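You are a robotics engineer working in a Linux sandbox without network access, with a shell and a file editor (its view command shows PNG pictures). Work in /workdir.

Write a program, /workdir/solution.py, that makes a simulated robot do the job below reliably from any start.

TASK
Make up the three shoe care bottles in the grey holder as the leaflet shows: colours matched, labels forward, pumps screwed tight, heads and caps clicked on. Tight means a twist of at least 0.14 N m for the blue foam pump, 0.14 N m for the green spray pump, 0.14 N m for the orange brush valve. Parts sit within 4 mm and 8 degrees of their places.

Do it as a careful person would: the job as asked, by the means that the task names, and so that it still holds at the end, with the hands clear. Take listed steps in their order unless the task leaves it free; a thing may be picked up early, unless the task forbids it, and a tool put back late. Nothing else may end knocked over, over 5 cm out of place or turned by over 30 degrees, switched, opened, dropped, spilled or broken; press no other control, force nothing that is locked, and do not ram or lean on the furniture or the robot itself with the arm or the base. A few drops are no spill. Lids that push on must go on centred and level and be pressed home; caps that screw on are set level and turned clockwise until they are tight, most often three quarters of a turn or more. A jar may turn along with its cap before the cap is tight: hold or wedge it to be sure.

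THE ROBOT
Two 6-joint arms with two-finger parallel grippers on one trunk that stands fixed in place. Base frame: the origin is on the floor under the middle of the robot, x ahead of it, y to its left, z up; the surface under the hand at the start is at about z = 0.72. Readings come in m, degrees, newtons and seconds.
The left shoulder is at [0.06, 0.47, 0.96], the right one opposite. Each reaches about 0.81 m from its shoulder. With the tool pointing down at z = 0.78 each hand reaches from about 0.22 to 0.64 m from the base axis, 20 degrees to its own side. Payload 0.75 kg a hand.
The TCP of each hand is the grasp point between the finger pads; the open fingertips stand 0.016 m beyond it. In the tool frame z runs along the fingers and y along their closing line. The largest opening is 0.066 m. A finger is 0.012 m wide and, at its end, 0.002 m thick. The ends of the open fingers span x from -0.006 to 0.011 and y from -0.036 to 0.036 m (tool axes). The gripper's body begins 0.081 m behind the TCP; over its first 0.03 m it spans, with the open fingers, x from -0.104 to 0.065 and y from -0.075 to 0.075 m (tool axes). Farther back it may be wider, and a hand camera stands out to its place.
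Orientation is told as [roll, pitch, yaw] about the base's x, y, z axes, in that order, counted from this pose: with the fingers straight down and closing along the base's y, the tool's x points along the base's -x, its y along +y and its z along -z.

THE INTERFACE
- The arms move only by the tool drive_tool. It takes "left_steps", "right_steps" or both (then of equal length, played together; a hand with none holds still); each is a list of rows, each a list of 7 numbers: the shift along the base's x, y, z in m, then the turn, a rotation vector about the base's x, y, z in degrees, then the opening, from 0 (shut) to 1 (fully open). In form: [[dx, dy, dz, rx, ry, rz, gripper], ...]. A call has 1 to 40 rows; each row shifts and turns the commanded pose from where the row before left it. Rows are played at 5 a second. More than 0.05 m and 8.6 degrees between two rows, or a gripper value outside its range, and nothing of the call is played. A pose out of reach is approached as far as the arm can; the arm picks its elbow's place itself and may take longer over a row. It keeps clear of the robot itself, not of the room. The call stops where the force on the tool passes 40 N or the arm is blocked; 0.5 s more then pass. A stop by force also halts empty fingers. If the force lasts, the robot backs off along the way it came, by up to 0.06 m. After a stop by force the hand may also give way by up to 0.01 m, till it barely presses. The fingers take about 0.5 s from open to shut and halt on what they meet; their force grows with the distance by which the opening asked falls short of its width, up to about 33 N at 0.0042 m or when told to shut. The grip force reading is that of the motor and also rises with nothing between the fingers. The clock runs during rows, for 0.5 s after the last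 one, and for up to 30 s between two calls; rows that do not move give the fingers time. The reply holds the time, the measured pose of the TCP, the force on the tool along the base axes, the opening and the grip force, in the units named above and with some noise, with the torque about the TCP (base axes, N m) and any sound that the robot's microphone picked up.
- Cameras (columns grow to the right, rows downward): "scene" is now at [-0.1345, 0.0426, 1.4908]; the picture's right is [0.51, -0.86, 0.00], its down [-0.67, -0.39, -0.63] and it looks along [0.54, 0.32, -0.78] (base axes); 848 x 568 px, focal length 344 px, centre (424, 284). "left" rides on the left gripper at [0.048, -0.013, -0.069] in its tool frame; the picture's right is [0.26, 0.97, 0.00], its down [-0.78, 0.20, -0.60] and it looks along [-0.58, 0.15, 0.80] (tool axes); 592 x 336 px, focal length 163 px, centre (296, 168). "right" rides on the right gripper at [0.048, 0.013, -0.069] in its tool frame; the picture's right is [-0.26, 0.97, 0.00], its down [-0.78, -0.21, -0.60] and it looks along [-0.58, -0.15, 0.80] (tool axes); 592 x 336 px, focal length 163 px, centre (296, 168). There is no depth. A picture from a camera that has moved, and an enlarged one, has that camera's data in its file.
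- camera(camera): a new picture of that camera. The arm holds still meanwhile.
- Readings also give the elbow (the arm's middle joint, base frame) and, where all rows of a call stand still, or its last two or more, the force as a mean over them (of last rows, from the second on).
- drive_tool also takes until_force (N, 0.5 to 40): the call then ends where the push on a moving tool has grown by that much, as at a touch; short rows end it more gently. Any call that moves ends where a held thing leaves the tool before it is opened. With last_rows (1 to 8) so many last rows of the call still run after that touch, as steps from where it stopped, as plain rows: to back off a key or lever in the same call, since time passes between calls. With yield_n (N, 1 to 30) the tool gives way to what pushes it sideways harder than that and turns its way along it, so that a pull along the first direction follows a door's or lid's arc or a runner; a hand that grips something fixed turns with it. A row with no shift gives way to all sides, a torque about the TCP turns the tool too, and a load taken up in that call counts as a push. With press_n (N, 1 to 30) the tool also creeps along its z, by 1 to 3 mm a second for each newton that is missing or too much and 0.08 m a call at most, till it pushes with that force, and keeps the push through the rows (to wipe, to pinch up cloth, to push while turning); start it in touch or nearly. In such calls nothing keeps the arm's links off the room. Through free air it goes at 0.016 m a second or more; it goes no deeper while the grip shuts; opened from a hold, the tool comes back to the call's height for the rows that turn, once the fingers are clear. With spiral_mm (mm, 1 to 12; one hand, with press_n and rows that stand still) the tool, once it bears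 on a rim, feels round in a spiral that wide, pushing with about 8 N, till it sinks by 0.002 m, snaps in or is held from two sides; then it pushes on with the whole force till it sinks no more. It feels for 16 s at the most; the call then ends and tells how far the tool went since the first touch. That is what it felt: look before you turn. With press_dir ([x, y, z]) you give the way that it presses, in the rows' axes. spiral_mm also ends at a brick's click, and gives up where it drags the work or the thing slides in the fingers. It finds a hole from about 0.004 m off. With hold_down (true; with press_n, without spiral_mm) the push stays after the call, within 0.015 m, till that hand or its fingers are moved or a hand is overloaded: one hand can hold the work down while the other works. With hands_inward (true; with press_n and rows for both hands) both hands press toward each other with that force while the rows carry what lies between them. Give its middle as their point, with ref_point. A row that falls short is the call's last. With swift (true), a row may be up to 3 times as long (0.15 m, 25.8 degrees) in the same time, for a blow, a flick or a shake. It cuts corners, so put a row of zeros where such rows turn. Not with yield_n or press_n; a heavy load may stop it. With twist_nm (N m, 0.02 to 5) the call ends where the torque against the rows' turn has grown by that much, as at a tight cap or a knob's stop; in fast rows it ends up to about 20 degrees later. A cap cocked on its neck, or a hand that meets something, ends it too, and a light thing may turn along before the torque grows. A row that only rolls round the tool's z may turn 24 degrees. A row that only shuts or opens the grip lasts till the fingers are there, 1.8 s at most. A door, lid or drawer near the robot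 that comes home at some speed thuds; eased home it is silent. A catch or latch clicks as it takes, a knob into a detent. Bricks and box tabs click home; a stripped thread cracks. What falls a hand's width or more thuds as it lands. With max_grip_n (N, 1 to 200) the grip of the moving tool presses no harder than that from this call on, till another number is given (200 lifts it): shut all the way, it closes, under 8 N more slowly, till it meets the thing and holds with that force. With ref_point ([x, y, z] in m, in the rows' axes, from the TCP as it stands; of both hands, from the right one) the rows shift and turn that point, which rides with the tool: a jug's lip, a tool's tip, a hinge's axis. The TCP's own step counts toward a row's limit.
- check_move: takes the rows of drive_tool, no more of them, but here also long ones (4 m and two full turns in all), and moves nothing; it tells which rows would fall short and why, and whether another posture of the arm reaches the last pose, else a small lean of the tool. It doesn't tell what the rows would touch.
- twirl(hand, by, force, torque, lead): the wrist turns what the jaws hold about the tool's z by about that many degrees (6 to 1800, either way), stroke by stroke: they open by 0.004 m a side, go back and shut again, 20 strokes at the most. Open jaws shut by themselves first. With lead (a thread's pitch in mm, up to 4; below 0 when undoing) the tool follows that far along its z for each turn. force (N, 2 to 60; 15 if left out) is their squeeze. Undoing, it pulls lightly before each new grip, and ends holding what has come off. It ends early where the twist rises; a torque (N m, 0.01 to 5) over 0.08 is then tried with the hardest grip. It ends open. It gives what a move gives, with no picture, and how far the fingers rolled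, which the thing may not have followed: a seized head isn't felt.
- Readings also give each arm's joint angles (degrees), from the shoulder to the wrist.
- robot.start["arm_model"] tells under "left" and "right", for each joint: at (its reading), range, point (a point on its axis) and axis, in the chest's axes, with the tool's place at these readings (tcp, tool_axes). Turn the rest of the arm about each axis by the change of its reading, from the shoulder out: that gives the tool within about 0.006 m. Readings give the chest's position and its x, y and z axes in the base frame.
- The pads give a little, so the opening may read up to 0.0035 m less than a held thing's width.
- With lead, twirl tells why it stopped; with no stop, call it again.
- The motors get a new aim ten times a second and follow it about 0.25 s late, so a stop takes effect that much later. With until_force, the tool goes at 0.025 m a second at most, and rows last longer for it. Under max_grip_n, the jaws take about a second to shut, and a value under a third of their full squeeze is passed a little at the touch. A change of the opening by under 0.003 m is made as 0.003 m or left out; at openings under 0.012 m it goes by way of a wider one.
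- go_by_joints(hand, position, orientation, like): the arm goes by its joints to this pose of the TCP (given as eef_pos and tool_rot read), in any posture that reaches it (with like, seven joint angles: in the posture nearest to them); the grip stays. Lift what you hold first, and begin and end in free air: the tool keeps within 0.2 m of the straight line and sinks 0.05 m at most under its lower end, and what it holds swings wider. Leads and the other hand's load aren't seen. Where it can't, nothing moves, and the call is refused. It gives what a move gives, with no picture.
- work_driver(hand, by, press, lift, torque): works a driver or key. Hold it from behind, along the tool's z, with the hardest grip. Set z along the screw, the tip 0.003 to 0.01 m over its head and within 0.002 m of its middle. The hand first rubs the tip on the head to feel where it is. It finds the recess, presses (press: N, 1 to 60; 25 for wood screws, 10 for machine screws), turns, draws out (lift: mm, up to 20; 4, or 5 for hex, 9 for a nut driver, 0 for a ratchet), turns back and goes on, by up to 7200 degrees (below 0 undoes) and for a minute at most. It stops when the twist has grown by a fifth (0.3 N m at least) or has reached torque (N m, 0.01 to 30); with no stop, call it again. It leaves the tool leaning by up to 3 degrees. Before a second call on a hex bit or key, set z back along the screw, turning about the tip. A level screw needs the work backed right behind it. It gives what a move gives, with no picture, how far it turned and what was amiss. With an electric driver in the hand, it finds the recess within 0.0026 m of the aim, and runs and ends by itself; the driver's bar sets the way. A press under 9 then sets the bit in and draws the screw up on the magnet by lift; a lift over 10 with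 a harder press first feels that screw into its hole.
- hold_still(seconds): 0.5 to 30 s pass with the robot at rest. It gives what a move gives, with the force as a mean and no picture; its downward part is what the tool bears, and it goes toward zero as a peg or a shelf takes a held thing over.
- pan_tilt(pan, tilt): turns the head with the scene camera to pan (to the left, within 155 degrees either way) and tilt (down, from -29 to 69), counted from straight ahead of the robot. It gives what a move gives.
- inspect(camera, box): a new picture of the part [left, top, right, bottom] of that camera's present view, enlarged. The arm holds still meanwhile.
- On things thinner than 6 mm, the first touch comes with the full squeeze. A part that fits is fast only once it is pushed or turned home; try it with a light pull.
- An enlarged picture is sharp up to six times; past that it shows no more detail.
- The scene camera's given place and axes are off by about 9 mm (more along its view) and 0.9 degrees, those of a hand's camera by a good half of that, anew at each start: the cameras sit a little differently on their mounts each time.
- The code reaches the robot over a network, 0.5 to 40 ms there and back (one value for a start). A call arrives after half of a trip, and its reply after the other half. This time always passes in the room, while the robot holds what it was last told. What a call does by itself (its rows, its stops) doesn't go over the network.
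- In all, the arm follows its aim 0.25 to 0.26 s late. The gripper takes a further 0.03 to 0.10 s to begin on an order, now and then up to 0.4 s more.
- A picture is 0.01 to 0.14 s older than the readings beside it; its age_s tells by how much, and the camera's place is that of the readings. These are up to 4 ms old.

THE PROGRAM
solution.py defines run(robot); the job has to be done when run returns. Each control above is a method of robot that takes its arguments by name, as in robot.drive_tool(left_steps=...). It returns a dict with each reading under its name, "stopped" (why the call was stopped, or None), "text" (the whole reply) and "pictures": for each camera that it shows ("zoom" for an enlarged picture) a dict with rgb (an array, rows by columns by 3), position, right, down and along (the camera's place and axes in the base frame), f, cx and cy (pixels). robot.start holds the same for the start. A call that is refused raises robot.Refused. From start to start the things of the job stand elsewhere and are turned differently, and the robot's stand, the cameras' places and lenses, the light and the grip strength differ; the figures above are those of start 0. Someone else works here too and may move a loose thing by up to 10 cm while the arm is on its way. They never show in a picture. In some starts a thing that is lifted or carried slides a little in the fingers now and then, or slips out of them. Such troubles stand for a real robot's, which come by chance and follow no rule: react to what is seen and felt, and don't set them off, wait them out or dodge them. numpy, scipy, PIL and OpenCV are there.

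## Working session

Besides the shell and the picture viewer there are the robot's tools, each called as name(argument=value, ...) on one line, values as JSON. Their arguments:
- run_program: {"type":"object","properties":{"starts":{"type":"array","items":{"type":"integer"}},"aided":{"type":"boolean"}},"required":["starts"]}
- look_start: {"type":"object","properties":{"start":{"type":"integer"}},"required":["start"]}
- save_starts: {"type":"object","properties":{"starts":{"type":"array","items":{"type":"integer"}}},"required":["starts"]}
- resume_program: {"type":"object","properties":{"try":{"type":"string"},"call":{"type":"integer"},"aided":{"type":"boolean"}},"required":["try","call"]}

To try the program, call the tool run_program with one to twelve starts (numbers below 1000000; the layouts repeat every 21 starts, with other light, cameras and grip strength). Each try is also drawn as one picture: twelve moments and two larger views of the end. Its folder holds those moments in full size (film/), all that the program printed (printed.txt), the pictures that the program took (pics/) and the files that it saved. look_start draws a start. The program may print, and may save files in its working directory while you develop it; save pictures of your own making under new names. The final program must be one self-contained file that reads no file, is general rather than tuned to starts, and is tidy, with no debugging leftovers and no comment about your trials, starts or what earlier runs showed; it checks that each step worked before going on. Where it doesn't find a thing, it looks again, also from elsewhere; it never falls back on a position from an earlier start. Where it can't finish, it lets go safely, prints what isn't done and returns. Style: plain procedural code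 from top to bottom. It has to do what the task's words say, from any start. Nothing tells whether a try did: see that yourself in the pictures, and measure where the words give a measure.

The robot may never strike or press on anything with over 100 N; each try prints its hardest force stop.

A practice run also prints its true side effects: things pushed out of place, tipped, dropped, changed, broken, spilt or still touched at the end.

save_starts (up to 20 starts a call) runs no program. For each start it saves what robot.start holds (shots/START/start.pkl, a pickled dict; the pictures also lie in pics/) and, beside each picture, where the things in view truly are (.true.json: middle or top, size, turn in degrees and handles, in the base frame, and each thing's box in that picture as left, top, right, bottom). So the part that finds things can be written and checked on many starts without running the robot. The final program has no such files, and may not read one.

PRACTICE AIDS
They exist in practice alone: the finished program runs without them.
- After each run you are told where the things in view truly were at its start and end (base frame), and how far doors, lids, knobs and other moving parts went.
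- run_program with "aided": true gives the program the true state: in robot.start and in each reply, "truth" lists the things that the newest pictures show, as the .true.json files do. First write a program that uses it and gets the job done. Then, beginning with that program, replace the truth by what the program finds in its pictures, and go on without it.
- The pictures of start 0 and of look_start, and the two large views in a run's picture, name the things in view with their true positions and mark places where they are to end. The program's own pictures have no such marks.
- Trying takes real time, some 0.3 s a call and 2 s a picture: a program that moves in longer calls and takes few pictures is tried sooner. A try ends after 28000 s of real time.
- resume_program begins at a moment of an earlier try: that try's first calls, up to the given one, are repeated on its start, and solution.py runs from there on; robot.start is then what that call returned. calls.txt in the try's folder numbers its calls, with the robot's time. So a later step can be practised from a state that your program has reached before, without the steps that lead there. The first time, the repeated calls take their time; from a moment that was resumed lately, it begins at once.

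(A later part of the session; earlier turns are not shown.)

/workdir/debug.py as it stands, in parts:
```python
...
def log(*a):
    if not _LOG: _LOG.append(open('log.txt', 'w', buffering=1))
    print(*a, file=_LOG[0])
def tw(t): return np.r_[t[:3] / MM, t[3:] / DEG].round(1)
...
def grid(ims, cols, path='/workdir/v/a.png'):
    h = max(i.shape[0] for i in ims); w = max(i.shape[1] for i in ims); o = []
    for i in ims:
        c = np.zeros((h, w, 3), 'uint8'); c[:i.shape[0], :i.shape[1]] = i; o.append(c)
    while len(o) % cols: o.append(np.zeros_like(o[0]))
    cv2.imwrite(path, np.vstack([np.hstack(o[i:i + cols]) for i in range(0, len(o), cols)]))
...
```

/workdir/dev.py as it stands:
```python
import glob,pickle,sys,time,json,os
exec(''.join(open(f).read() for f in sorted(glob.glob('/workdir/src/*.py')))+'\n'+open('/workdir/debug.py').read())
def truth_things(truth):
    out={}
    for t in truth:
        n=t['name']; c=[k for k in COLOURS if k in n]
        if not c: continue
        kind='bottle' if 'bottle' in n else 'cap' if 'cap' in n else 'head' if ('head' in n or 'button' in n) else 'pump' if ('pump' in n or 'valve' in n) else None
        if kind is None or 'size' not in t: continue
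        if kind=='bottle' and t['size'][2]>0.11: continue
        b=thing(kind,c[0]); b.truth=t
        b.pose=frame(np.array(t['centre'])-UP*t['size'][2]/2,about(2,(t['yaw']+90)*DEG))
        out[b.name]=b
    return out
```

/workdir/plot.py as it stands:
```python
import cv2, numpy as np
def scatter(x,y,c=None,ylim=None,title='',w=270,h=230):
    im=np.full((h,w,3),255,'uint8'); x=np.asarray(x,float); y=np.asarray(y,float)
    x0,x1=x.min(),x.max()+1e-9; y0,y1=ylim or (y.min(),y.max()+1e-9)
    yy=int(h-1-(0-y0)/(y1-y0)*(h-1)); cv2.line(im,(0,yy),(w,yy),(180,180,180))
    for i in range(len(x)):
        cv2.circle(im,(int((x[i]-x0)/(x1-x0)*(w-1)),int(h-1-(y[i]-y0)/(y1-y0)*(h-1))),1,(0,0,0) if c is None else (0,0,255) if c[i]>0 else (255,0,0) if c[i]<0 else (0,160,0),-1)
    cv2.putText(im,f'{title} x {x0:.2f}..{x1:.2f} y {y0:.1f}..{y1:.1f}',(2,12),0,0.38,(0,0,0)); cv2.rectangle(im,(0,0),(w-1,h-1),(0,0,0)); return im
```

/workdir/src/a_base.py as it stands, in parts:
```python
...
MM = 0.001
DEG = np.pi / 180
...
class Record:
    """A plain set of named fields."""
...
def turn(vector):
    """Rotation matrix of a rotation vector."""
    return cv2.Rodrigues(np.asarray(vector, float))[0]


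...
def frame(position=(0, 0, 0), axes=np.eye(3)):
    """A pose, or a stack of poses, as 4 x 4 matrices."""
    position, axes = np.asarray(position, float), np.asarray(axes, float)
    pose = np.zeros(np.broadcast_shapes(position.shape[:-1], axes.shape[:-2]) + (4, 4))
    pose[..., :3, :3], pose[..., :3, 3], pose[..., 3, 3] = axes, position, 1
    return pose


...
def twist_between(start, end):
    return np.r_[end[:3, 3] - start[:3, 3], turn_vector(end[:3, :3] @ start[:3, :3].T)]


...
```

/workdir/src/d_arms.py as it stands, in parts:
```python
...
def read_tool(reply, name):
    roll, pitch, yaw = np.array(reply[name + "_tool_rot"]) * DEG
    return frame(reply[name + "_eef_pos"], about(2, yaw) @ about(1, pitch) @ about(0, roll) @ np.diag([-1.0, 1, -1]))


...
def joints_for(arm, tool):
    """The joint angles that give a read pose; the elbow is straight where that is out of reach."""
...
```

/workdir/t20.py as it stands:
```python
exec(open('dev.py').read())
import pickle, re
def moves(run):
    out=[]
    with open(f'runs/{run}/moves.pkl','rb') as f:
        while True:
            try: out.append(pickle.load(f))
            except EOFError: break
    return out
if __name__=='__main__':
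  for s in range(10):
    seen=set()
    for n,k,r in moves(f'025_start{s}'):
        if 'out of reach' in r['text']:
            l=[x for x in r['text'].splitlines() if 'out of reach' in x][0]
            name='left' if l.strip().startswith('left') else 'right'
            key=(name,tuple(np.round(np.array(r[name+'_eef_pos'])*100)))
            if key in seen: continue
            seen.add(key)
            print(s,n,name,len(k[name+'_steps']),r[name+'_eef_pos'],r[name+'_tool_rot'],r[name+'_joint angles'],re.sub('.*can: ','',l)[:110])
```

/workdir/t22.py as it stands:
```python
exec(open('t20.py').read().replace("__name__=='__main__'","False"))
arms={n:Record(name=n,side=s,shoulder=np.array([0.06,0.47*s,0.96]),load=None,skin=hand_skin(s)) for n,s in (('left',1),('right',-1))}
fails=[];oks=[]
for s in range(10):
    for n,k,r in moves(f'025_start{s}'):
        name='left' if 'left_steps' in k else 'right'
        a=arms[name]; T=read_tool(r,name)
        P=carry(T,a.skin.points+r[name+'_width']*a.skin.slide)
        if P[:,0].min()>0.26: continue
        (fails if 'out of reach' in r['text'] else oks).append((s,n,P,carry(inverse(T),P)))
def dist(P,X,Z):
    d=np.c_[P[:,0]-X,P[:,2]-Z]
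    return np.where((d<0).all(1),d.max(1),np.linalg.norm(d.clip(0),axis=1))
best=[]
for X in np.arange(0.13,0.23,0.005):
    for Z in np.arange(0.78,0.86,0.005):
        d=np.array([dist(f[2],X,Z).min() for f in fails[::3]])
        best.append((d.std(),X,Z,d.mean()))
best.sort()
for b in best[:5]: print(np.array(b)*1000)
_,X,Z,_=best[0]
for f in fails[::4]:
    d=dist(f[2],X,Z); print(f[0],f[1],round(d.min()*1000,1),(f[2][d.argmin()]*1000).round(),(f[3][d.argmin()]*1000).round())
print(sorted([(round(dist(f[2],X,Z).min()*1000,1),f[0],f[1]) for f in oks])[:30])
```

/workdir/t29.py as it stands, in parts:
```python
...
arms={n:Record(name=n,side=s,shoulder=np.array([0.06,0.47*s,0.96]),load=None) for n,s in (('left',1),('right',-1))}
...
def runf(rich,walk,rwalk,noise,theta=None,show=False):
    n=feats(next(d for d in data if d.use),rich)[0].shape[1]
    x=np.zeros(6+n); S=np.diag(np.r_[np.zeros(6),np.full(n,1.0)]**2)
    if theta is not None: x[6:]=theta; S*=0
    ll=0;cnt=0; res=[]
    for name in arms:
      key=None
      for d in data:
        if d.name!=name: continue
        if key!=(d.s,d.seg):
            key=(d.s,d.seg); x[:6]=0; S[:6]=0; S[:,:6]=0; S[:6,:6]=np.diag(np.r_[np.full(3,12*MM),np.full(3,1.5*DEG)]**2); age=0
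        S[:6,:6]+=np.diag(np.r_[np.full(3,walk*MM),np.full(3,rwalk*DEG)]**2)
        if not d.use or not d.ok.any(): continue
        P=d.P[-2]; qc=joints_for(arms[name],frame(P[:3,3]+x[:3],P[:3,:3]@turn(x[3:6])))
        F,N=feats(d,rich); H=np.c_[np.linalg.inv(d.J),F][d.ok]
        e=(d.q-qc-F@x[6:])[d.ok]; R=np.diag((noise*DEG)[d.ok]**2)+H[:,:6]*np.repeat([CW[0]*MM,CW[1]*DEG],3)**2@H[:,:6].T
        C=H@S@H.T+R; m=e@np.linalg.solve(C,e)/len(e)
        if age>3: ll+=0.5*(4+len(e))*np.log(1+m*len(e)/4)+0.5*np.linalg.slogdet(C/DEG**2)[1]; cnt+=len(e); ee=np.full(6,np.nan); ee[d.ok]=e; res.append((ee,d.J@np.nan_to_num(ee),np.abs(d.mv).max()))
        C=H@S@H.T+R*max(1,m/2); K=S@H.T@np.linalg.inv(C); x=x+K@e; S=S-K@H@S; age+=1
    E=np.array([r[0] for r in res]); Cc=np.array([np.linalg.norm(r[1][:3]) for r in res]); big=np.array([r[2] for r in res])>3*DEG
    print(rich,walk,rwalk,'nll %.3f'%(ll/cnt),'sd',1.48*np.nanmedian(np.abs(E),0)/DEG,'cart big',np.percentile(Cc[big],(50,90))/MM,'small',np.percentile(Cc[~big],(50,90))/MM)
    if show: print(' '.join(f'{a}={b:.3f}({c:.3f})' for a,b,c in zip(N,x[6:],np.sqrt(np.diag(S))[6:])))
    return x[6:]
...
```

```bash
cd /workdir && export OMP_NUM_THREADS=1; python3 t22.py; cat mock.py | head -120; cat t9.py
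```

```text
[3.16 190 835 -6.87]
[3.16 195 840 -11.87]
[3.16 200 845 -16.87]
[3.16 205 850 -21.87]
[3.16 210 855 -26.87]
0 430 -7.2 [150 -3 828] [-103 22 -94]
0 436 -6.8 [151 -3 828] [-103 22 -94]
0 591 -7.6 [106 6 827] [-103 22 -94]
0 606 -7.8 [108 6 827] [-103 22 -94]
0 620 -7.8 [107 6 827] [-103 22 -94]
0 643 -7.7 [105 3 827] [-103 22 -94]
0 657 -8.0 [106 4 827] [-103 22 -94]
0 671 -8.1 [180 -80 827] [-17 47 -26]
1 45 -5.4 [185 189 829] [20 23 -29]
1 49 -6.7 [181 194 828] [21 26 -33]
1 53 -5.2 [165 134 830] [58 -25 -69]
1 57 -7.3 [170 159 828] [58 -24 -69]
1 61 -9.1 [167 205 826] [64 -24 -75]
1 65 -11.9 [162 165 823] [64 -24 -75]
1 69 -7.6 [159 202 827] [64 -24 -75]
2 58 -2.7 [160 148 832] [-103 -22 -94]
5 61 -7.4 [183 222 809] [-111 -22 -117]
5 631 -2.9 [187 212 832] [-108 -22 -108]
5 644 -2.8 [187 211 832] [-108 -22 -109]
5 657 -5.3 [183 215 830] [-110 -22 -115]
5 679 -3.0 [187 214 832] [-108 -22 -109]
5 692 -2.6 [187 212 832] [-108 -22 -109]
5 705 -2.3 [188 214 830] [-108 -22 -109]
8 392 -1.9 [188 -8 832] [-17 43 -26]
8 404 -11.1 [179 2 823] [-22 47 -35]
8 525 -10.1 [180 1 825] [-21 48 -35]
8 545 -11.5 [178 3 824] [-22 48 -35]
8 557 -10.9 [179 5 824] [-23 47 -38]
8 569 -10.8 [179 4 823] [-21 48 -35]
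8 589 -11.4 [179 3 823] [-22 48 -35]
8 601 -11.4 [178 1 824] [-20 47 -33]
[(np.float64(-9.7), 6, 50), (np.float64(-8.2), 1, 71), (np.float64(-7.9), 0, 656), (np.float64(-7.8), 0, 618), (np.float64(-7.7), 0, 592), (np.float64(-7.7), 0, 605), (np.float64(-7.7), 1, 70), (np.float64(-7.5), 0, 669), (np.float64(-7.3), 0, 631), (np.float64(-6.9), 0, 682), (np.float64(-4.9), 5, 49), (np.float64(-3.4), 9, 894), (np.float64(-3.0), 4, 684), (np.float64(-2.7), 2, 59), (np.float64(-2.7), 2, 60), (np.float64(-2.2), 5, 90), (np.float64(-1.3), 5, 55), (np.float64(-0.6), 5, 58), (np.float64(-0.5), 5, 60), (np.float64(-0.3), 0, 264), (np.float64(0.2), 5, 59), (np.float64(0.6), 6, 716), (np.float64(0.7), 6, 722), (np.float64(1.2), 6, 721), (np.float64(1.3), 6, 720), (np.float64(1.6), 6, 718), (np.float64(2.0), 8, 70), (np.float64(3.3), 0, 270), (np.float64(7.2), 4, 1442), (np.float64(7.4), 4, 633)]
"""Offline stand-in for the robot: my own kinematics, servo and a painter's renderer. Only for catching bugs."""
from dev import *
import copy
LY=pickle.load(open('/workdir/layouts.pkl','rb'))
START=pickle.load(open('/workdir/shots/0/start.pkl','rb'))
RGB=dict(blue=(45,85,175),green=(45,130,55),orange=(225,120,45),white=(240,240,235),dark=(45,45,48),light=(245,245,245))
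PALE=dict(blue=(140,175,225),green=(135,195,140),orange=(240,180,125))
class Mock:
    class Refused(Exception): pass
    def __init__(s,lay,seed=0):
        s.r=r=np.random.default_rng(seed); H,ps=LY[lay]; s.t=0
        s.holder=thing('holder',pose=frame(H)); s.rack=thing('rack',pose=frame(H+(-.073,-.225,0))); s.bench=bench(s.holder)
        s.parts=[thing(k,c,ps[f'{c} {k}'].copy()) for k in ('bottle','pump','head','cap') for c in COLOURS]
        for p in s.parts: p.skin=skin(p.solids,4*MM); p.screw=0; p.on=False
        s.arms=[make_arm(START,'left',1),make_arm(START,'right',-1)]
        for a in s.arms:
            a.state=r.normal(size=30)*CALIBRATION_SIGMA*.6; a.state[BASE]=0; a.state[LOCAL]=0; a.friction=r.uniform(.8,1.2,6)
            a.q=joints_for(a,read_tool(START,a.name)); a.cmd=links(a,a.aim+r.normal(size=6)*.2*DEG).tool; a.width=FULL_OPENING; a.grip=0; a.skin=hand_skin(a.side); a.tz=0; place_hand(a)
        s.err=motion(r.normal(size=6)*np.r_[[5*MM]*3,[.5*DEG]*3],np.array([-.13,.04,1.49])); s.lens=lens_of(START['pictures']['scene']); s.hits={}
        s.start={**s.reply(),'pictures':START['pictures']}
    def reply(s,stopped=None,text=''):
        d=dict(time=s.t,stopped=stopped,text=text,pictures={},heard=text)
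        for a in s.arms:
            T=links(a,a.q).tool; y,p,r=Rotation.from_matrix(T[:3,:3]@np.diag([-1,1,-1.])).as_euler('ZYX',degrees=True)
            d.update({a.name+'_eef_pos':T[:3,3].round(4),a.name+'_tool_rot':np.round([r,p,y],1),a.name+'_width':a.width,a.name+'_grasp_force':a.grip,a.name+'_ft_force':np.zeros(3),a.name+'_wrist_torque':np.array([0,0,a.tz])})
        return d
    def pan_tilt(s,pan,tilt):
        s.lens.pose=frame(s.lens.pose[:3,3],about(2,pan*DEG)@about(1,tilt*DEG)@np.array([[0,0,1.],[-1,0,0],[0,-1,0]])); return s.reply()
    def hold_still(s,seconds): s.t+=seconds; return s.reply()
    def camera(s,camera): return s.inspect(camera,None)
    def inspect(s,camera,box):
        a=next((a for a in s.arms if a.name==camera),None); L=a.lens if a else s.lens
        read=links(a,a.q).tool@a.mount if a else L.pose; true=a.tool@true_mount(a) if a else s.err@L.pose
        k=L.size[0]/(box[2]-box[0]) if box else 1; c=((L.centre+.5)-(box[:2] if box else 0))*k
        v=Record(pose=true,f=L.f*k,centre=c-.5,size=L.size); im=np.full((L.size[1],L.size[0],3),(185,180,168),np.uint8); todo=[]
        for b in [s.holder,s.rack]+s.parts+s.bench[4:8]+[thing('hand',pose=x.tool,solids=finger_shape(x.width) if x is a else hand_shape(x.side,x.width)) for x in s.arms]:
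            for p in b.solids:
                col=(PALE if b.kind=='cap' else RGB).get(p.tone,RGB['dark'] if b.kind=='hand' else (70,70,70) if b.kind=='holder' else (225,225,222))
                if b.kind=='holder' and p.tone: col=(95,95,97)
                P=carry(b.pose,p.points); items=[(P,col)]
                if p is b.solids[-1 if b.kind=='bottle' else 0]: items+=[(carry(b.pose,m.points),RGB[m.tone]) for m in b.marks if (carry(inverse(b.pose),true[:3,3])-m.points.mean(0))@m.normal>0]
                if b.kind=='bottle' and p is b.solids[0] and carry(inverse(b.pose),true[:3,3])[0]<-.021: items+=[(carry(b.pose,panel(-21,-17,17,z0,z1,'').points),RGB['white']) for z0,z1 in((10,38),(64,76))]
                todo.append((np.linalg.norm(P.mean(0)-true[:3,3])+.2*(b.kind=='holder')*(P[:,2].max()<.73)+.03*(b.kind=='holder'),items))
        for _,items in sorted(todo,key=lambda t:-t[0]):
            for P,col in items:
                px,d=project(v,P); px=px[d>.012]
                if len(px)>2: cv2.fillConvexPoly(im,cv2.convexHull((np.clip(px,-3e4,3e4)*16).round().astype(np.int32)),col,cv2.LINE_AA,4)
        pic=dict(rgb=im,position=read[:3,3],right=read[:3,0],down=read[:3,1],along=read[:3,2],f=v.f,cx=c[0],cy=c[1]); s.t+=.1
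        return dict(pictures={'zoom' if box else camera:pic},text='',stopped=None)
    def seat(s,p):
        par=s.holder if p.kind=='bottle' else next(b for b in s.parts if b.colour==p.colour and b.kind==PARENT[p.kind])
        return par.pose@frame((0,.075*(1-COLOURS.index(p.colour))*(p.kind=='bottle'),SEAT_HEIGHT[p.kind]))
    def drive_tool(s,left_steps=None,right_steps=None,**o):
        a=s.arms[left_steps is None]; rows=np.array(left_steps or right_steps); text=''; stopped=None
        assert len(rows)<=40 and np.linalg.norm(rows[:,:3],axis=1).max()<=.05 and np.linalg.norm(rows[:,3:6],axis=1).max()<=8.6 and 0<=rows[:,6].min() and rows[:,6].max()<=1
        for row in rows:
            s.t+=.2; a.cmd=frame(a.cmd[:3,3]+row[:3],turn(row[3:6]*DEG)@a.cmd[:3,:3]); aim=joints_for(a,a.cmd); mid,band=dead_band(a,a.q)
            q0=a.q; q1=np.clip(a.q,aim+a.q-mid-band,aim+a.q-mid+band); p=a.load; T0=a.tool
            for f in np.linspace(0,1,9)[1:] if p else [1]:
                last=a.q; z0=p and p.pose[2,3]; a.q=q0+f*(q1-q0); place_hand(a)
                if p and p.pose[2,3]<z0-1e-5 and p.pose[2,3]<.93:
                    rel=(inverse(s.seat(p))@p.pose)[:3,3]; over=np.hypot(*rel[:2])<.004; rest=0 if p.on else dict(bottle=0,pump=6,head=6,cap=1.4)[p.kind]*MM
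                    if over and p.kind in('head','cap') and not p.on and rel[2]<rest and true_tool(a,q0)[2,3]-true_tool(a,q1)[2,3]>4.5*MM: p.on=True; text='snap'; rest=0
                    if carry(p.pose,hull_points(p))[:,2].min()<TABLE_Z-3e-4 or (over and rel[2]<rest-3e-4): a.q=last; place_hand(a); break
            w=row[6]*FULL_OPENING; a.tz=0; g=getattr(a,'turning',None)
            if g is not None:
                g.screw-=twist_between(T0,a.tool)[5]/DEG
                if g.screw>=715:
                    g.screw=715; a.tz=.3; g.on=True
                    if 'twist_nm' in o: stopped='the torque grew'; a.cmd=links(a,dead_band(a,a.q)[0]).tool; break
                g.pose=s.seat(g)@frame((0,0,6*MM*(1-g.screw/715)))
                if w>a.width+1e-3: a.turning=None
                else: continue
            if p and s.slip(a,p): stopped='left the tool'; a.cmd=links(a,dead_band(a,a.q)[0]).tool; break
            if p and w>a.width+1e-3:
                a.load=None; a.grip=0; rel=(inverse(s.seat(p))@p.pose)
                if np.hypot(*rel[:2,3])<.004 and rel[2,3]<.02: p.pose=s.seat(p)@frame((0,0,6*MM*(p.kind=='pump'))); p.on=p.on or p.kind=='bottle'; p.rests=True
                else: p.pose=come_to_rest(p)
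            if a.load is None:
                if w<a.width:
                    for b in sorted(s.parts,key=lambda b:('cap','head','pump','bottle').index(b.kind)):
                        P=carry(inverse(a.tool)@b.pose,b.skin); P=P[(np.abs(P[:,0]-.0032)<.006)&(P[:,2]<.0165)&(P[:,2]>0)&(np.abs(P[:,1])<a.width/2+.001)]
                        if len(P) and np.ptp(P[:,1])>w:
                            w=np.ptp(P[:,1])
                            if b.kind=='pump' and getattr(b,'rests',0): a.turning=b; break
                            a.load=b; a.grip=33; a.in_hand=gripped(b,inverse(a.tool)@b.pose); place_hand(a); break
                a.width=w
            for b in [s.holder,s.rack]+s.parts+s.bench:
                if b is not a.load and b is not getattr(a,'turning',None) and np.linalg.norm(b.pose[:3,3]-a.tool[:3,3])<.6:
                    c=hand_clearance(a,a.tool[None],a.width,[b],0,0)[0]
                    if c<-.5*MM: s.hits[b.name]=min(s.hits.get(b.name,0),float(round(c/MM,1))); log('MOCK hit',b.name,round(c/MM,1),a.name,a.width)
            s.nudge(a)
        s.t+=.5; return s.reply(stopped,text)
    def slip(s,a,p):
        if 'slip' not in sys.argv or p.pose[2,3]<.76 or s.r.uniform()>.004: return False
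        if s.r.uniform()<.6: a.in_hand=motion(np.r_[s.r.normal(size=3)*(3,0,3)*MM,0,s.r.normal()*8*DEG,0],PAD)@a.in_hand; place_hand(a); log('MOCK slide',p.name); return False
        for _ in range(200):
            old=p.pose; p.pose=frame(old[:3,3]+s.r.normal(size=3)*.04,about(2,s.r.uniform(0,7))@about(1,np.pi/2*(s.r.integers(3) if p.kind in('head','cap') else 1 if p.kind=='pump' else 0))); p.pose=come_to_rest(p)
            if p.pose[0,3]>s.holder.pose[0,3]-.2 and clearance(carry(p.pose,p.skin)[None],[b for b in [s.holder,s.rack]+s.parts+s.bench if b is not p],floor=0)[0]>0: break
            p.pose=old
        a.load=None; a.width=0; log('MOCK drop',p.name,p.pose[:3,3],p.pose[:3,2]); return True
    def nudge(s,a):
        if 'nudge' not in sys.argv or a.load or s.r.uniform()>.02: return
        p=min(s.parts,key=lambda p:np.linalg.norm(core(p)-a.tool[:3,3]))
        if not .07<np.linalg.norm(core(p)-a.tool[:3,3])<.16 or getattr(p,'rests',0) or getattr(p,'moved',0) or not flat_on_table(p): return
        for _ in range(200):
            pose=motion(np.r_[s.r.uniform(-.07,.07,2),0,0,0,s.r.uniform(-1,1)],core(p))@p.pose
            if pose[0,3]>s.holder.pose[0,3]-.19 and clearance(carry(pose,p.skin)[None],[b for b in [s.holder,s.rack,hand_body(a,10)]+s.parts+s.bench if b is not p],floor=0)[0]>.01: p.pose=pose; p.moved=1; log('MOCK nudge',p.name); return
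if __name__=='__main__':
    os.makedirs('/workdir/v/m'+sys.argv[2],exist_ok=True); os.chdir('/workdir/v/m'+sys.argv[2])
    if sys.argv[1]!='-': exec(open('/workdir/'+sys.argv[1]).read())
    m=Mock(int(sys.argv[2])); t=time.time()
    try: run(m)
    finally: print('lay',sys.argv[2],'cpu %.0f'%(time.time()-t),'robot %.0f'%m.t,'hits',m.hits,'on',[short(p) for p in m.parts if p.on])
from dev import *
LY=pickle.load(open('/workdir/layouts.pkl','rb'))
start=pickle.load(open('/workdir/shots/0/start.pkl','rb'))
def make(s):
    H,ps=LY[s]
    cell=make_cell(Record(start=start,Refused=Exception))
    cell.holder.pose=frame(H); cell.rack.pose=frame(H+(-.073,-.225,0)); cell.bench=bench(cell.holder)
    for p in cell.parts: p.pose=ps[p.name].copy()
    for a in cell.arms: a.q=rest_joints(a); place_hand(a)
    return cell
def lean_of(T): return round(np.arccos(-T[2,2])/DEG)
if __name__=='__main__':
  import dev; dev._LOG.append(sys.stdout)
  for s in map(int,sys.argv[1:]):
    cell=make(s); t=time.time(); out=[]; tmax=0
    for n in range(40):
        if all(p.fitted for p in cell.parts): break
        t1=time.time()
        try: plan=next_move(cell)
        except Trouble as e: out.append('TROUBLE '+str(e)); break
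        tmax=max(tmax,time.time()-t1); p=plan.part
        out.append('%s%s%s:%s%d/%d%s(%.1f)'%(short(p),'' if plan.final else '~','' if plan.lift is None else 'P',plan.arm.name[0],lean_of(p.pose@plan.hold),lean_of(plan.tool),'' if p.kind!='pump' or plan.width>.03 else 'w%d'%(plan.width*1000),plan.cost))
        p.pose=plan.pose; p.fitted=plan.final
    print(s,len(out),' '.join(out),'%.0fs max %.0f'%(time.time()-t,tmax),flush=True)
```

```bash
cd /workdir && export OMP_NUM_THREADS=1; cat > t33.py <<'E'
exec(open('t29.py').read().replace("__name__=='__main__'","False"))
FR=np.array([.24,.15,.33,.083,.11,.22])*DEG; LF=np.array([0,.085,0,.08,0,0])*DEG; SG=np.array([0,.177,.17,.72,.47,0])*DEG
def run2(walk,wm,rwalk,noise,loc=0,scale=10,starts=range(10),fr=1,ret=False,white=0):
    res=[]; ll=0; cnt=0
    for name in arms:
      key=None
      for d in data:
        if d.name!=name or d.s not in starts: continue
        L=(loc*noise*DEG)**2
        if key!=(d.s,d.seg):
            key=(d.s,d.seg); x=np.zeros(12); S=np.diag(np.r_[np.full(3,12*MM)**2,np.full(3,1.5*DEG)**2,L]); age=0
        mv=np.abs(d.q-d.q0).max()/DEG
        S[:6,:6]+=np.diag(np.r_[np.full(3,(walk*MM)**2+(wm*MM)**2*mv),np.full(3,rwalk*DEG)**2])
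        k=np.r_[np.ones(6),np.full(6,np.exp(-mv/scale))]; x=x*k; S=S*np.outer(k,k); S[6:,6:]+=np.diag((1-k[6:]**2)*L)
        if not d.use or not d.ok.any(): continue
        P=d.P[-2]; qc=joints_for(arms[name],frame(P[:3,3]+x[:3],P[:3,:3]@turn(x[3:6])))
        H=np.c_[np.linalg.inv(d.J),np.eye(6)][d.ok]
        e=(d.q-qc-x[6:]-SG*d.tau+fr*d.sg*(FR+LF*np.abs(d.tau)))[d.ok]; R=np.diag((noise*DEG)[d.ok]**2)
        C=H@S@H.T+R; m=e@np.linalg.solve(C,e)/len(e)
        if age>3: ll+=0.5*(4+len(e))*np.log(1+m*len(e)/4)+0.5*np.linalg.slogdet(C/DEG**2)[1]; cnt+=len(e); ee=np.full(6,np.nan); ee[d.ok]=e; res.append((ee,d.J@np.nan_to_num(ee),mv,d.sg,d.s))
        C=H@S@H.T+R*max(1,m/2); K=S@H.T@np.linalg.inv(C); x=x+K@e; S=S-K@H@S; age+=1
    E=np.array([r[0] for r in res]); Cc=np.array([np.linalg.norm(r[1][:3]) for r in res]); mv=np.array([r[2] for r in res])
    print(walk,wm,rwalk,loc,scale,'nll %.3f'%(ll/cnt),'sd',1.48*np.nanmedian(np.abs(E),0)/DEG,*[np.percentile(Cc[m],(50,90))/MM for m in (mv>20,(mv<=20)&(mv>2),mv<=2)])
    return res
nz=np.array([.08,.1,.13,.13,.2,.15])
if __name__=='__main__':
  res=run2(.2,0,.02,nz)
  for s in range(10):
    E=np.array([r[0]*r[3] for r in res if r[4]==s]); print(s,len(E),np.nanmedian(E,0)/DEG)
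  for a in [(.35,0,.02,nz),(.1,.04,.02,nz),(.05,.08,.02,nz),(.1,0,.02,nz*.8,.8,10),(.1,0,.02,nz*.8,.8,40),(.15,0,.02,nz*.8,.6,3),(.05,0,.01,nz*.8,.8,100)]: run2(*a)
E
python3 t33.py
```

```text
0.2 0 0.02 0 10 nll -0.925 sd [0.13 0.19 0.29 0.19 0.24 0.26] [1.46 2.86] [1.54 3.42] [1.35 3.8]
0 141 [0.01 0.03 -0.08 0.03 0.01 0.04]
1 6 [0.02 -0.03 -0.16 -0.07 -0.08 -0.15]
2 11 [-0.06 0.07 0.06 -0.18 -0.08 -0.05]
3 483 [-0.01 -0 0.02 0.03 0.02 0.01]
4 563 [-0.01 -0 0.06 0.02 -0.01 -0.02]
5 186 [-0.03 -0.03 0.01 -0.01 0.01 0.03]
6 424 [-0 0.03 0.06 0.01 0.05 0.01]
7 371 [0.07 0.05 0.15 0 -0.01 -0.01]
8 138 [0.05 0.02 -0.06 0.05 0.05 0]
9 379 [0.03 -0.03 0.06 0 0.03 0.01]
0.35 0 0.02 0 10 nll -0.924 sd [0.14 0.2 0.3 0.18 0.25 0.26] [1.53 3.01] [1.61 3.56] [1.45 3.77]
0.1 0.04 0.02 0 10 nll -0.917 sd [0.13 0.19 0.29 0.18 0.23 0.26] [1.47 2.96] [1.53 3.3] [1.34 3.76]
0.05 0.08 0.02 0 10 nll -0.894 sd [0.14 0.2 0.29 0.18 0.24 0.27] [1.53 3.13] [1.59 3.34] [1.35 3.86]
0.1 0 0.02 0.8 10 nll -0.887 sd [0.13 0.19 0.29 0.19 0.23 0.26] [1.45 2.89] [1.53 3.38] [1.34 3.88]
0.1 0 0.02 0.8 40 nll -0.878 sd [0.13 0.19 0.29 0.19 0.23 0.26] [1.47 2.86] [1.53 3.34] [1.33 3.9]
0.15 0 0.02 0.6 3 nll -0.907 sd [0.13 0.19 0.29 0.18 0.24 0.26] [1.45 2.87] [1.54 3.43] [1.34 3.79]
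0.05 0 0.01 0.8 100 nll -0.824 sd [0.13 0.18 0.28 0.19 0.23 0.25] [1.5 2.99] [1.54 3.52] [1.3 3.9]
```

```bash
cd /workdir && export OMP_NUM_THREADS=1; cat > t34.py <<'E'
exec(open('t33.py').read().replace("__name__=='__main__'","False"))
from plot import scatter
rows=[]
for name in arms:
  key=None
  for d in data:
    if d.name!=name: continue
    if key!=(d.s,d.seg):
        key=(d.s,d.seg); x=np.zeros(6); S=np.diag(np.r_[np.full(3,12*MM)**2,np.full(3,1.5*DEG)**2]); age=0
    S+=np.diag(np.r_[np.full(3,(.2*MM)**2),np.full(3,.02*DEG)**2])
    if not d.use: continue
    P=d.P[-2]; qc=joints_for(arms[name],frame(P[:3,3]+x[:3],P[:3,:3]@turn(x[3:6])))
    pred=qc+SG*d.tau-d.sg*(FR+LF*np.abs(d.tau))
    if age>5 and len(d.P)<=6: rows.append(((pred-d.q0)*d.sg,d.mv*d.sg,d.sg,d.mv,d.tau))
    if not d.ok.any(): continue
    H=np.linalg.inv(d.J)[d.ok]; e=(d.q-pred)[d.ok]; R=np.diag((nz*DEG)[d.ok]**2)
    C=H@S@H.T+R; m=e@np.linalg.solve(C,e)/len(e)
    C=H@S@H.T+R*max(1,m/2); K=S@H.T@np.linalg.inv(C); x=x+K@e; S=S-K@H@S; age+=1
Pd,Mv,Sg,Raw,Tau=[np.array(a) for a in zip(*rows)]
ims=[]
for j in range(6):
    m=(Sg[:,j]!=0)&(np.abs(Pd[:,j])<1.5*DEG); ims.append(scatter(Pd[m,j]/DEG,Mv[m,j]/DEG,Sg[m,j],(-.3,1.8),f'j{j}'))
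    print(j,'idle moves',np.percentile(np.abs(Raw[Sg[:,j]==0,j]),(50,90,99))/DEG)
    for lo,hi in ((-1,-.2),(-.2,0),(0,.1),(.1,.2),(.2,.35),(.35,.6),(.6,1.2)):
        k=m&(Pd[:,j]>lo*DEG)&(Pd[:,j]<=hi*DEG)
        if k.sum()>4: print('   ',lo,hi,k.sum(),np.percentile(Mv[k,j],(10,25,50,75,90))/DEG)
grid(ims,3)
E
python3 t34.py
```

```text
0 0.2 0.02 nll -0.916 sd [0.13 0.19 0.29 0.19 0.24 0.26] cart big [1.51 3.02] small [1.37 3.72]
fr0=0.240(0.002) fr1=0.150(0.008) sag1=0.177(0.001) lf1=0.085(0.001) fr2=0.426(0.018) sag2=0.170(0.002) lf2=-0.034(0.006) fr3=0.083(0.005) sag3=0.723(0.024) lf3=0.081(0.025) fr4=0.121(0.009) sag4=0.473(0.029) lf4=-0.096(0.041) fr5=0.220(0.005) sag5=0.950(0.341) lf5=-0.128(0.349)
0 0.1 0.02 nll -0.895 sd [0.13 0.18 0.28 0.19 0.23 0.26] cart big [1.49 2.97] small [1.37 3.78]
0 0.2 0.02 nll -0.923 sd [0.13 0.19 0.29 0.18 0.24 0.26] cart big [1.49 2.99] small [1.39 3.73]
0 0.35 0.02 nll -0.925 sd [0.14 0.2 0.29 0.19 0.25 0.26] cart big [1.55 3.12] small [1.49 3.84]
0 0.2 0.05 nll -0.917 sd [0.13 0.19 0.29 0.2 0.24 0.27] cart big [1.51 2.99] small [1.41 3.74]
0 0.35 0.06 nll -0.904 sd [0.14 0.2 0.3 0.2 0.24 0.27] cart big [1.54 3.16] small [1.52 3.86]
1 0.2 0.03 nll -0.920 sd [0.13 0.2 0.29 0.19 0.24 0.26] cart big [1.52 3.06] small [1.4 3.72]
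fr0=0.275(0.008) fr1=0.125(0.010) sag1=0.176(0.003) lf1=0.089(0.002) fr2=0.439(0.018) sag2=0.232(0.273) lf2=-0.037(0.006) fr3=0.109(0.006) sag3=0.765(0.030) lf3=0.097(0.026) fr4=0.112(0.009) sag4=0.570(0.036) lf4=-0.041(0.042) fr5=0.238(0.006) sag5=0.010(0.996) lf5=-0.026(0.363) hx1=-0.013(0.009) hy1=0.010(0.007) hx2=0.044(0.027) hy2=-0.018(0.009) hx3=0.050(0.013) hy3=-0.006(0.008) hx4=0.017(0.015) hy4=0.012(0.014) hx5=-0.111(0.095) hy5=-0.010(0.015) hz1=0.008(0.016) tb1=0.085(0.024) s121=-0.162(0.080) c121=0.171(0.053) hz2=-0.054(0.173) tb2=0.104(0.280) s122=0.050(0.907) c122=-0.328(0.061) c11=0.108(0.048) small0=-0.002(0.005) const0=0.008(0.004) small1=0.012(0.006) const1=0.097(0.085) small2=0.026(0.007) const2=-0.346(0.098) small3=0.064(0.007) const3=0.010(0.005) small4=0.045(0.015) const4=0.019(0.010) small5=0.058(0.010) const5=0.059(0.168) lf010=-0.006(0.001)
1 0.2 0.03 nll -0.938 sd [0.13 0.19 0.28 0.18 0.23 0.26] cart big [1.47 2.97] small [1.37 3.65]
0 idle moves [0.01 0.03 0.07]
    -1 -0.2 14 [-0.18 -0.06 -0.02 0 0.04]
    -0.2 0 103 [-0.03 -0.01 0.01 0.03 0.06]
    0 0.1 218 [-0.01 0 0.02 0.07 0.14]
    0.1 0.2 236 [0 0.02 0.07 0.14 0.21]
    0.2 0.35 153 [0.01 0.07 0.17 0.26 0.33]
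    0.35 0.6 31 [0.28 0.29 0.35 0.43 0.47]
1 idle moves [0.03 0.08 0.15]
    -1 -0.2 52 [-0.09 -0.04 0 0.05 0.09]
    -0.2 0 110 [-0.03 0 0.04 0.12 0.22]
    0 0.1 127 [-0.02 0.02 0.08 0.16 0.32]
    0.1 0.2 163 [-0.01 0.04 0.13 0.25 0.41]
    0.2 0.35 237 [0.03 0.13 0.26 0.39 0.48]
    0.35 0.6 175 [0.07 0.21 0.38 0.52 0.68]
    0.6 1.2 65 [0.38 0.5 0.73 0.98 1.24]
2 idle moves [0.06 0.33 0.79]
    -1 -0.2 205 [-0.33 -0.13 0.01 0.1 0.3]
    -0.2 0 91 [-0.13 -0.03 0.05 0.25 0.46]
    0 0.1 106 [-0.08 0 0.15 0.38 0.55]
    0.1 0.2 188 [-0.08 0.06 0.19 0.33 0.49]
    0.2 0.35 255 [-0.04 0.08 0.23 0.41 0.63]
    0.35 0.6 286 [0.03 0.19 0.35 0.58 0.8]
    0.6 1.2 155 [0.03 0.27 0.53 0.81 1.08]
3 idle moves [0.09 0.31 0.59]
    -1 -0.2 6 [-0.19 -0.13 -0.04 0.06 0.15]
    -0.2 0 32 [-0.19 -0.09 -0.01 0.15 0.37]
    0 0.1 55 [-0.07 -0 0.1 0.2 0.33]
    0.1 0.2 103 [-0.06 0.02 0.2 0.29 0.38]
    0.2 0.35 157 [0 0.16 0.28 0.4 0.53]
    0.35 0.6 104 [0.06 0.18 0.37 0.53 0.68]
    0.6 1.2 22 [0.3 0.43 0.6 0.83 0.95]
4 idle moves [0.18 0.52 1.3]
    -1 -0.2 31 [-0.49 -0.37 -0.14 0.09 0.52]
    -0.2 0 36 [-0.19 -0.02 0.2 0.34 0.45]
    0 0.1 12 [-0.08 0.07 0.38 0.42 0.53]
    0.1 0.2 14 [-0.22 -0 0.21 0.34 0.43]
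    0.2 0.35 15 [-0.14 -0.08 0.26 0.58 0.77]
    0.35 0.6 21 [0.14 0.22 0.43 0.55 0.75]
    0.6 1.2 17 [0.53 0.78 0.94 1.24 1.47]
5 idle moves [0.08 0.3 0.64]
    -1 -0.2 16 [-0.36 -0.33 -0.03 0.14 0.27]
    -0.2 0 11 [-0.49 -0.24 0 0.08 0.42]
    0 0.1 6 [-0.17 0.04 0.1 0.19 0.28]
    0.1 0.2 6 [-0.13 -0.06 0.03 0.08 0.17]
    0.2 0.35 7 [0 0.13 0.32 0.33 0.44]
    0.35 0.6 6 [0.09 0.2 0.5 0.83 0.96]
```

View /workdir/v/a.png

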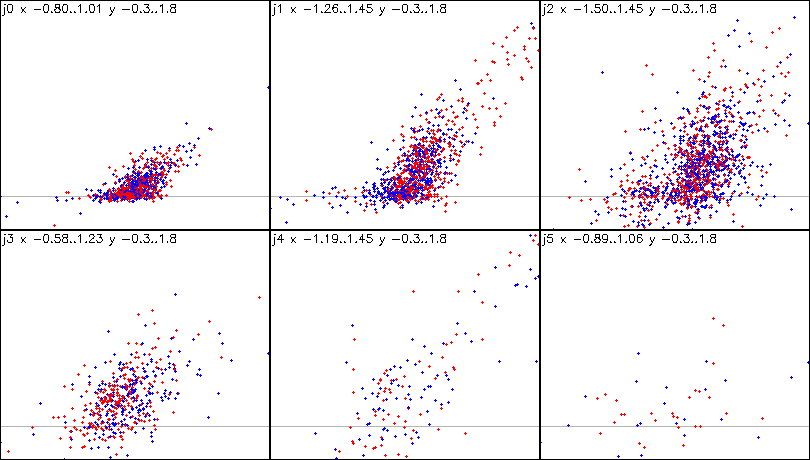

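```bash
cd /workdir && export OMP_NUM_THREADS=1; cat > t35.py <<'E'
exec(open('t20.py').read().replace("__name__=='__main__'","False"))
arms={n:Record(name=n,side=s,shoulder=np.array([0.06,0.47*s,0.96]),load=None) for n,s in (('left',1),('right',-1))}
for s in (3,6):
    M=moves(f'025_start{s}')
    print(M[100][2]['text'])
    D=[];I=[];T=[]
    for (n0,k0,r0),(n,k,r) in zip(M,M[1:]):
        name='left' if 'left_steps' in k else 'right'; o='right' if name=='left' else 'left'
        q=joints_for(arms[name],read_tool(r,name))/DEG; j=np.array(r[name+'_joint angles'])
        D.append(np.r_[q,j])
        if o+'_steps' not in k0: I.append(tw(twist_between(read_tool(r0,o),read_tool(r,o)))); T.append(np.array(r[o+'_joint angles'])-r0[o+'_joint angles'])
    D=np.array(D); print(D[100:104]); print('idle pose',np.percentile(np.abs(I),(50,90,99),axis=0)); print('idle joints',np.percentile(np.abs(T),(50,90,99),axis=0))
E
python3 t35.py
```

```text
time: 354.0
left_eef_pos: [0.3252, -0.0774, 0.8544]
left_tool_rot: [29.1, -51.9, -36.8]
left_ft_force: [0.6, -1.2, -0.2]
left_wrist_torque: [0.01, 0.02, 0.0]
left_width: 0.0659
left_grasp_force: 0.0
left_joint angles: [79.9, 54.4, 0.0, 60.0, -62.9, 67.8, 84.7]
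left_elbow: [0.1089, 0.1959, 1.0858]
right_eef_pos: [0.5148, -0.0951, 0.823]
right_tool_rot: [-0.8, -27.4, 90.6]
right_ft_force: [-1.1, -0.8, -1.6]
right_wrist_torque: [0.0, -0.01, -0.03]
right_width: 0.0413
right_grasp_force: 33.4
right_joint angles: [32.0, 46.9, 0.0, 67.0, 28.5, 53.9, -73.0]
right_elbow: [0.2801, -0.332, 1.1219]
right joints allow a turn about the tool's z of: [240.0, -100.0]
chest position: [-0.0001, 0.0001, 0.96]
chest axes: [[1.0, 0.0, 0.0], [0.0, 1.0, 0.0], [0.0, 0.0, 1.0]]
head pan, tilt: [6.0, 52.0]
[[32.01 47.29 67.31 29.1 53.12 -73.49 32 47.4 0 67.2 29.1 53.2 -73.5]
 [31.99 46.49 65.91 28.45 55.34 -72.09 32 46.6 0 65.8 28.3 55.3 -72]
 [32.02 46.99 66.76 28.48 54.73 -72.7 32 47.1 0 66.7 28.5 54.7 -72.8]
 [31.75 46.97 66.19 28.64 54.49 -72.89 31.8 47.1 0 66 28.5 54.5 -72.8]]
idle pose [[0 0 0 0 0 0]
 [0.1 0.1 0.1 0 0 0]
 [0.4 0.3 0.46 0.1 0.1 0.1]]
idle joints [[0 0 0 0 0 0 0]
 [0 0 0 0 0 0 0]
 [0.1 0.1 0 0.1 0.1 0.1 0.1]]
time: 394.9
left_eef_pos: [0.5201, 0.0434, 0.8255]
left_tool_rot: [-2.2, -26.6, 7.4]
left_ft_force: [-2.5, 4.1, -0.7]
left_wrist_torque: [-0.06, 0.0, 0.0]
left_width: 0.0413
left_grasp_force: 33.2
left_joint angles: [49.3, 54.6, 0.0, 51.1, -24.1, 59.4, 65.8]
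left_elbow: [0.2422, 0.258, 1.0851]
right_eef_pos: [0.5001, -0.1355, 0.8714]
right_tool_rot: [28.7, -45.9, 53.7]
right_ft_force: [0.3, -0.3, -1.1]
right_wrist_torque: [0.03, 0.01, -0.02]
right_width: 0.0658
right_grasp_force: 0.1
right_joint angles: [21.7, 37.3, 0.0, 87.1, 64.9, 54.9, -84.2]
right_elbow: [0.2729, -0.3851, 1.1629]
left joints allow a turn about the tool's z of: [240.0, -110.0]
chest position: [0.0001, 0.0001, 0.9602]
chest axes: [[1.0, 0.0, 0.0], [0.0, 1.0, 0.0], [0.0, 0.0, 1.0]]
head pan, tilt: [5.9, 51.9]
[[-48.95 54.67 51.8 23.68 57.89 -65.32 49 54.8 0 51.6 -23.7 57.9 65.2]
 [-48.97 54 51.36 23.03 58.98 -64.1 48.9 54.2 0 51.2 -22.9 59.1 64]
 [-48.93 54.04 51.79 23.08 58.69 -64.07 48.9 54.2 0 51.7 -23 58.7 64]
 [-48.77 54.06 51.75 22.98 58.54 -64.06 48.8 54.2 0 51.7 -23 58.5 64]]
idle pose [[0 0 0 0 0 0]
 [0.1 0.1 0.1 0 0 0]
 [0.25 0.3 0.3 0.1 0.1 0.1]]
idle joints [[0 0 0 0 0 0 0]
 [0 0 0 0 0 0 0]
 [0.1 0.1 0 0.1 0.1 0.1 0.1]]
```

```bash
cd /workdir && export OMP_NUM_THREADS=1; cat > t36.py <<'E'
exec(open('t29.py').read().replace("__name__=='__main__'","False"))
from plot import scatter
nz=np.array([.08,.1,.13,.13,.2,.15])
FR=np.array([.24,.15,.33,.083,.11,.22])*DEG; LF=np.array([0,.085,0,.08,0,0])*DEG; SG=np.array([0,.177,.17,.72,.47,0])*DEG
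rows=[]
for name in arms:
  key=None
  for d in data:
    if d.name!=name: continue
    if key!=(d.s,d.seg):
        key=(d.s,d.seg); x=np.zeros(6); S=np.diag(np.r_[np.full(3,12*MM)**2,np.full(3,1.5*DEG)**2]); age=0; last=None
    S+=np.diag(np.r_[np.full(3,(.2*MM)**2),np.full(3,.02*DEG)**2])
    if not d.use: last=None; continue
    P=d.P[-2]; qc=joints_for(arms[name],frame(P[:3,3]+x[:3],P[:3,:3]@turn(x[3:6])))
    pred=qc+SG*d.tau-d.sg*(FR+LF*np.abs(d.tau))
    if age>5 and len(d.P)<=6 and last is not None: rows.append((pred-d.q0,d.mv,d.sg,last.mv,last.sg,last.q-last.pred,d.t-last.t))
    d.pred=pred; last=d
    if not d.ok.any(): continue
    H=np.linalg.inv(d.J)[d.ok]; e=(d.q-pred)[d.ok]; R=np.diag((nz*DEG)[d.ok]**2)
    C=H@S@H.T+R; m=e@np.linalg.solve(C,e)/len(e)
    C=H@S@H.T+R*max(1,m/2); K=S@H.T@np.linalg.inv(C); x=x+K@e; S=S-K@H@S; age+=1
Pd,Mv,Sg,Lm,Ls,Le,Dt=[np.array(a) for a in zip(*rows)]
ims=[]
print(np.percentile(Dt,(5,50,95)))
for j in range(6):
  for idle in (True,False):
    m=((Sg[:,j]==0)==idle)&(np.abs(Mv).max(1)<2.5*DEG)
    X=np.c_[Pd/DEG,Sg,Le/DEG,Ls[:,j],Lm[:,j].clip(-.02,.02)/DEG][m]; y=Mv[m,j]/DEG
    w=np.ones(len(y))
    for _ in range(6):
        b=np.linalg.solve((X.T*w)@X+.01*np.eye(X.shape[1]),(X.T*w)@y); r=y-X@b; w=1/(1+(r/.3)**2)
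    print(j,'idle' if idle else 'driv',m.sum(),'sd %.2f -> %.2f'%((y-(0 if idle else Pd[m,j]/DEG)).std(),r.std()),b[:6],b[6:12],b[12:18],b[18:])
    if idle: ims.append(scatter(Pd[m,j].clip(-.02,.02)/DEG,y,Ls[m,j],(-1,1),f'j{j}'))
print(np.corrcoef((Mv-Pd)[np.abs(Mv).max(1)<2.5*DEG].T))
grid(ims,3)
E
python3 t36.py
```

```text
[1.3 1.3 1.9]
0 idle 774 sd 0.02 -> 0.02 [0.02 0 -0 -0 -0.01 0] [0 -0 -0 0 0.01 -0.01] [-0.06 0.01 -0 -0 -0 -0] [0 -0]
0 driv 705 sd 0.11 -> 0.09 [0.62 -0.03 -0.03 0.01 -0.01 -0.03] [0.02 0 -0 0 0.02 0] [0.1 -0.03 -0.03 -0.05 -0.04 -0.02] [-0 0.01]
1 idle 599 sd 0.05 -> 0.05 [0 0.02 -0.01 0.01 0.03 0.01] [0 0 0.01 0 -0.05 -0] [-0.02 -0.02 0.02 0.01 0.02 0] [-0 0]
1 driv 880 sd 0.23 -> 0.19 [-0.01 0.53 0.05 -0 0.08 -0.02] [0.01 0.11 0.01 -0 0.03 -0] [-0.04 -0.1 -0.05 -0 0.1 -0.02] [-0.02 0]
2 idle 226 sd 0.20 -> 0.17 [-0.03 -0.01 0.36 0.07 0.06 -0.04] [0.01 0.01 0 -0.01 -0.1 -0.04] [0.1 0.09 0.05 0.02 0.02 -0.04] [-0.04 0.05]
2 driv 1253 sd 0.38 -> 0.30 [0.01 -0.05 0.43 -0.08 -0.24 -0.09] [-0.02 -0.02 0.11 0 -0.14 -0.04] [-0.03 0.1 -0.03 -0.08 -0.27 -0.05] [-0.03 0.01]
3 idle 1040 sd 0.19 -> 0.17 [0.12 0.05 -0.01 0.51 -0.02 -0.11] [-0.02 -0 -0.01 0 -0.05 0.22] [0.08 0.03 -0.06 0.01 -0.1 -0.04] [-0.04 0.07]
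3 driv 439 sd 0.22 -> 0.20 [0.44 -0.04 -0.04 0.91 -0.02 0.05] [-0.14 -0.01 -0.01 0.06 0.01 -0.07] [0.38 -0.13 -0.01 0.31 0.06 0.02] [-0.02 0.03]
4 idle 1363 sd 0.34 -> 0.25 [0.06 0.03 0.1 0.09 0.83 0.1] [-0.01 0.1 0.05 -0.03 0 0.02] [0.01 -0.04 0.11 0.04 0.27 0.01] [-0.06 0.06]
4 driv 116 sd 0.39 -> 0.32 [-0.2 -0.09 0.07 -0.12 1.08 -0.15] [0.08 0.16 0.04 0.08 0.11 0.22] [0.51 0.31 0.3 0.06 0.27 -0.07] [0.01 0.02]
5 idle 1449 sd 0.18 -> 0.17 [-0.06 -0.02 -0.01 -0.01 0.05 0.32] [0.01 0.01 0.01 -0 0.02 0] [-0.01 -0.01 0.01 0.03 0.04 -0.01] [-0.04 0.05]
5 driv 30 sd 0.42 -> 0.23 [-0.68 -0.51 0.04 -0.03 -0.21 0.73] [0.19 0.18 -0.11 0.01 0.16 0.16] [0.48 -0.53 -0.45 -0.36 -0.8 -0.02] [-0.43 0.5]
[[1 0.02 -0.02 -0.13 -0.06 0.28]
 [0.02 1 -0.5 -0.02 0.25 0.12]
 [-0.02 -0.5 1 0.07 -0.61 -0.13]
 [-0.13 -0.02 0.07 1 -0.08 -0.68]
 [-0.06 0.25 -0.61 -0.08 1 0.1]
 [0.28 0.12 -0.13 -0.68 0.1 1]]
```

View /workdir/v/a.png

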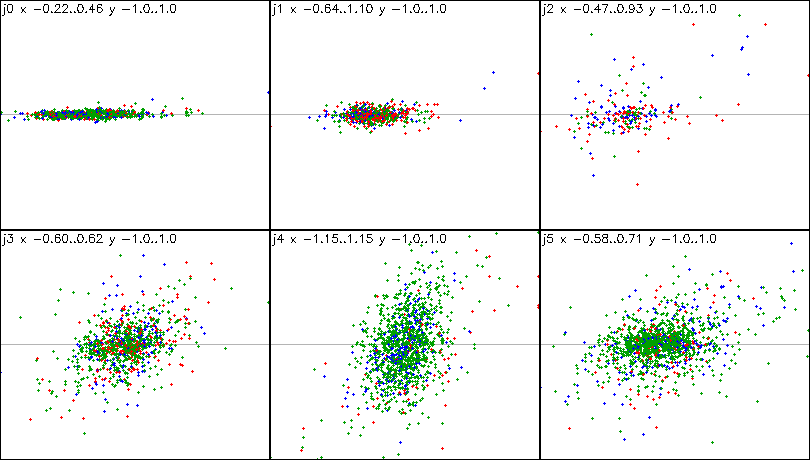

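```bash
cd /workdir && export OMP_NUM_THREADS=1; cat > t37.py <<'E'
exec(open('t29.py').read().replace("__name__=='__main__'","False"))
Z=[];S=[]
last={}
for d in data:
    st=np.linalg.norm(np.diff(d.P[:,:3,3],axis=0),axis=1)
    if st.max()<1e-7 and not d.bad and d.g<3 and last.get(d.name) is not None and last[d.name].g<3: Z.append((d.q-d.q0)/DEG)
    last[d.name]=d
print(len(Z),np.percentile(np.abs(Z),(50,90,99),axis=0))
# cartesian size of commanded step against the idle wrist-pitch move
R=np.array([(np.linalg.norm(d.P[-2][:3,3]-d.P[0][:3,3])/MM,np.linalg.norm(d.lead[:3])/DEG,abs(d.mv[4])/DEG,abs(d.mv[3])/DEG) for d in data if d.use and len(d.P)<=6 and d.sg[4]==0 and d.sg[3]==0])
for lo,hi in ((0,1),(1,2),(2,3),(3,4),(4,6),(6,20)):
    m=(R[:,0]>=lo)&(R[:,0]<hi); print(lo,hi,m.sum(),np.percentile(R[m,2:],(50,90),axis=0).T.ravel() if m.any() else '')
for d in [d for d in data if d.s==6 and d.use and len(d.P)<=6][100:130]:
    qc=joints_for(arms[d.name],d.P)
    print(d.n,d.name[0],'cmd',(qc[1]-qc[0])/DEG,'back',-d.lead/DEG,'mv',d.mv/DEG,'cart',tw(twist_between(d.prev,d.T)))
E
python3 t37.py
```

```text
Traceback (most recent call last):
  File "/workdir/t37.py", line 8, in <module>
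    print(len(Z),np.percentile(np.abs(Z),(50,90,99),axis=0))
                 ~~~~~~~~~~~~~^^^^^^^^^^^^^^^^^^^^^^^^^^^^^
IndexError: index -1 is out of bounds for axis 0 with size 0
```

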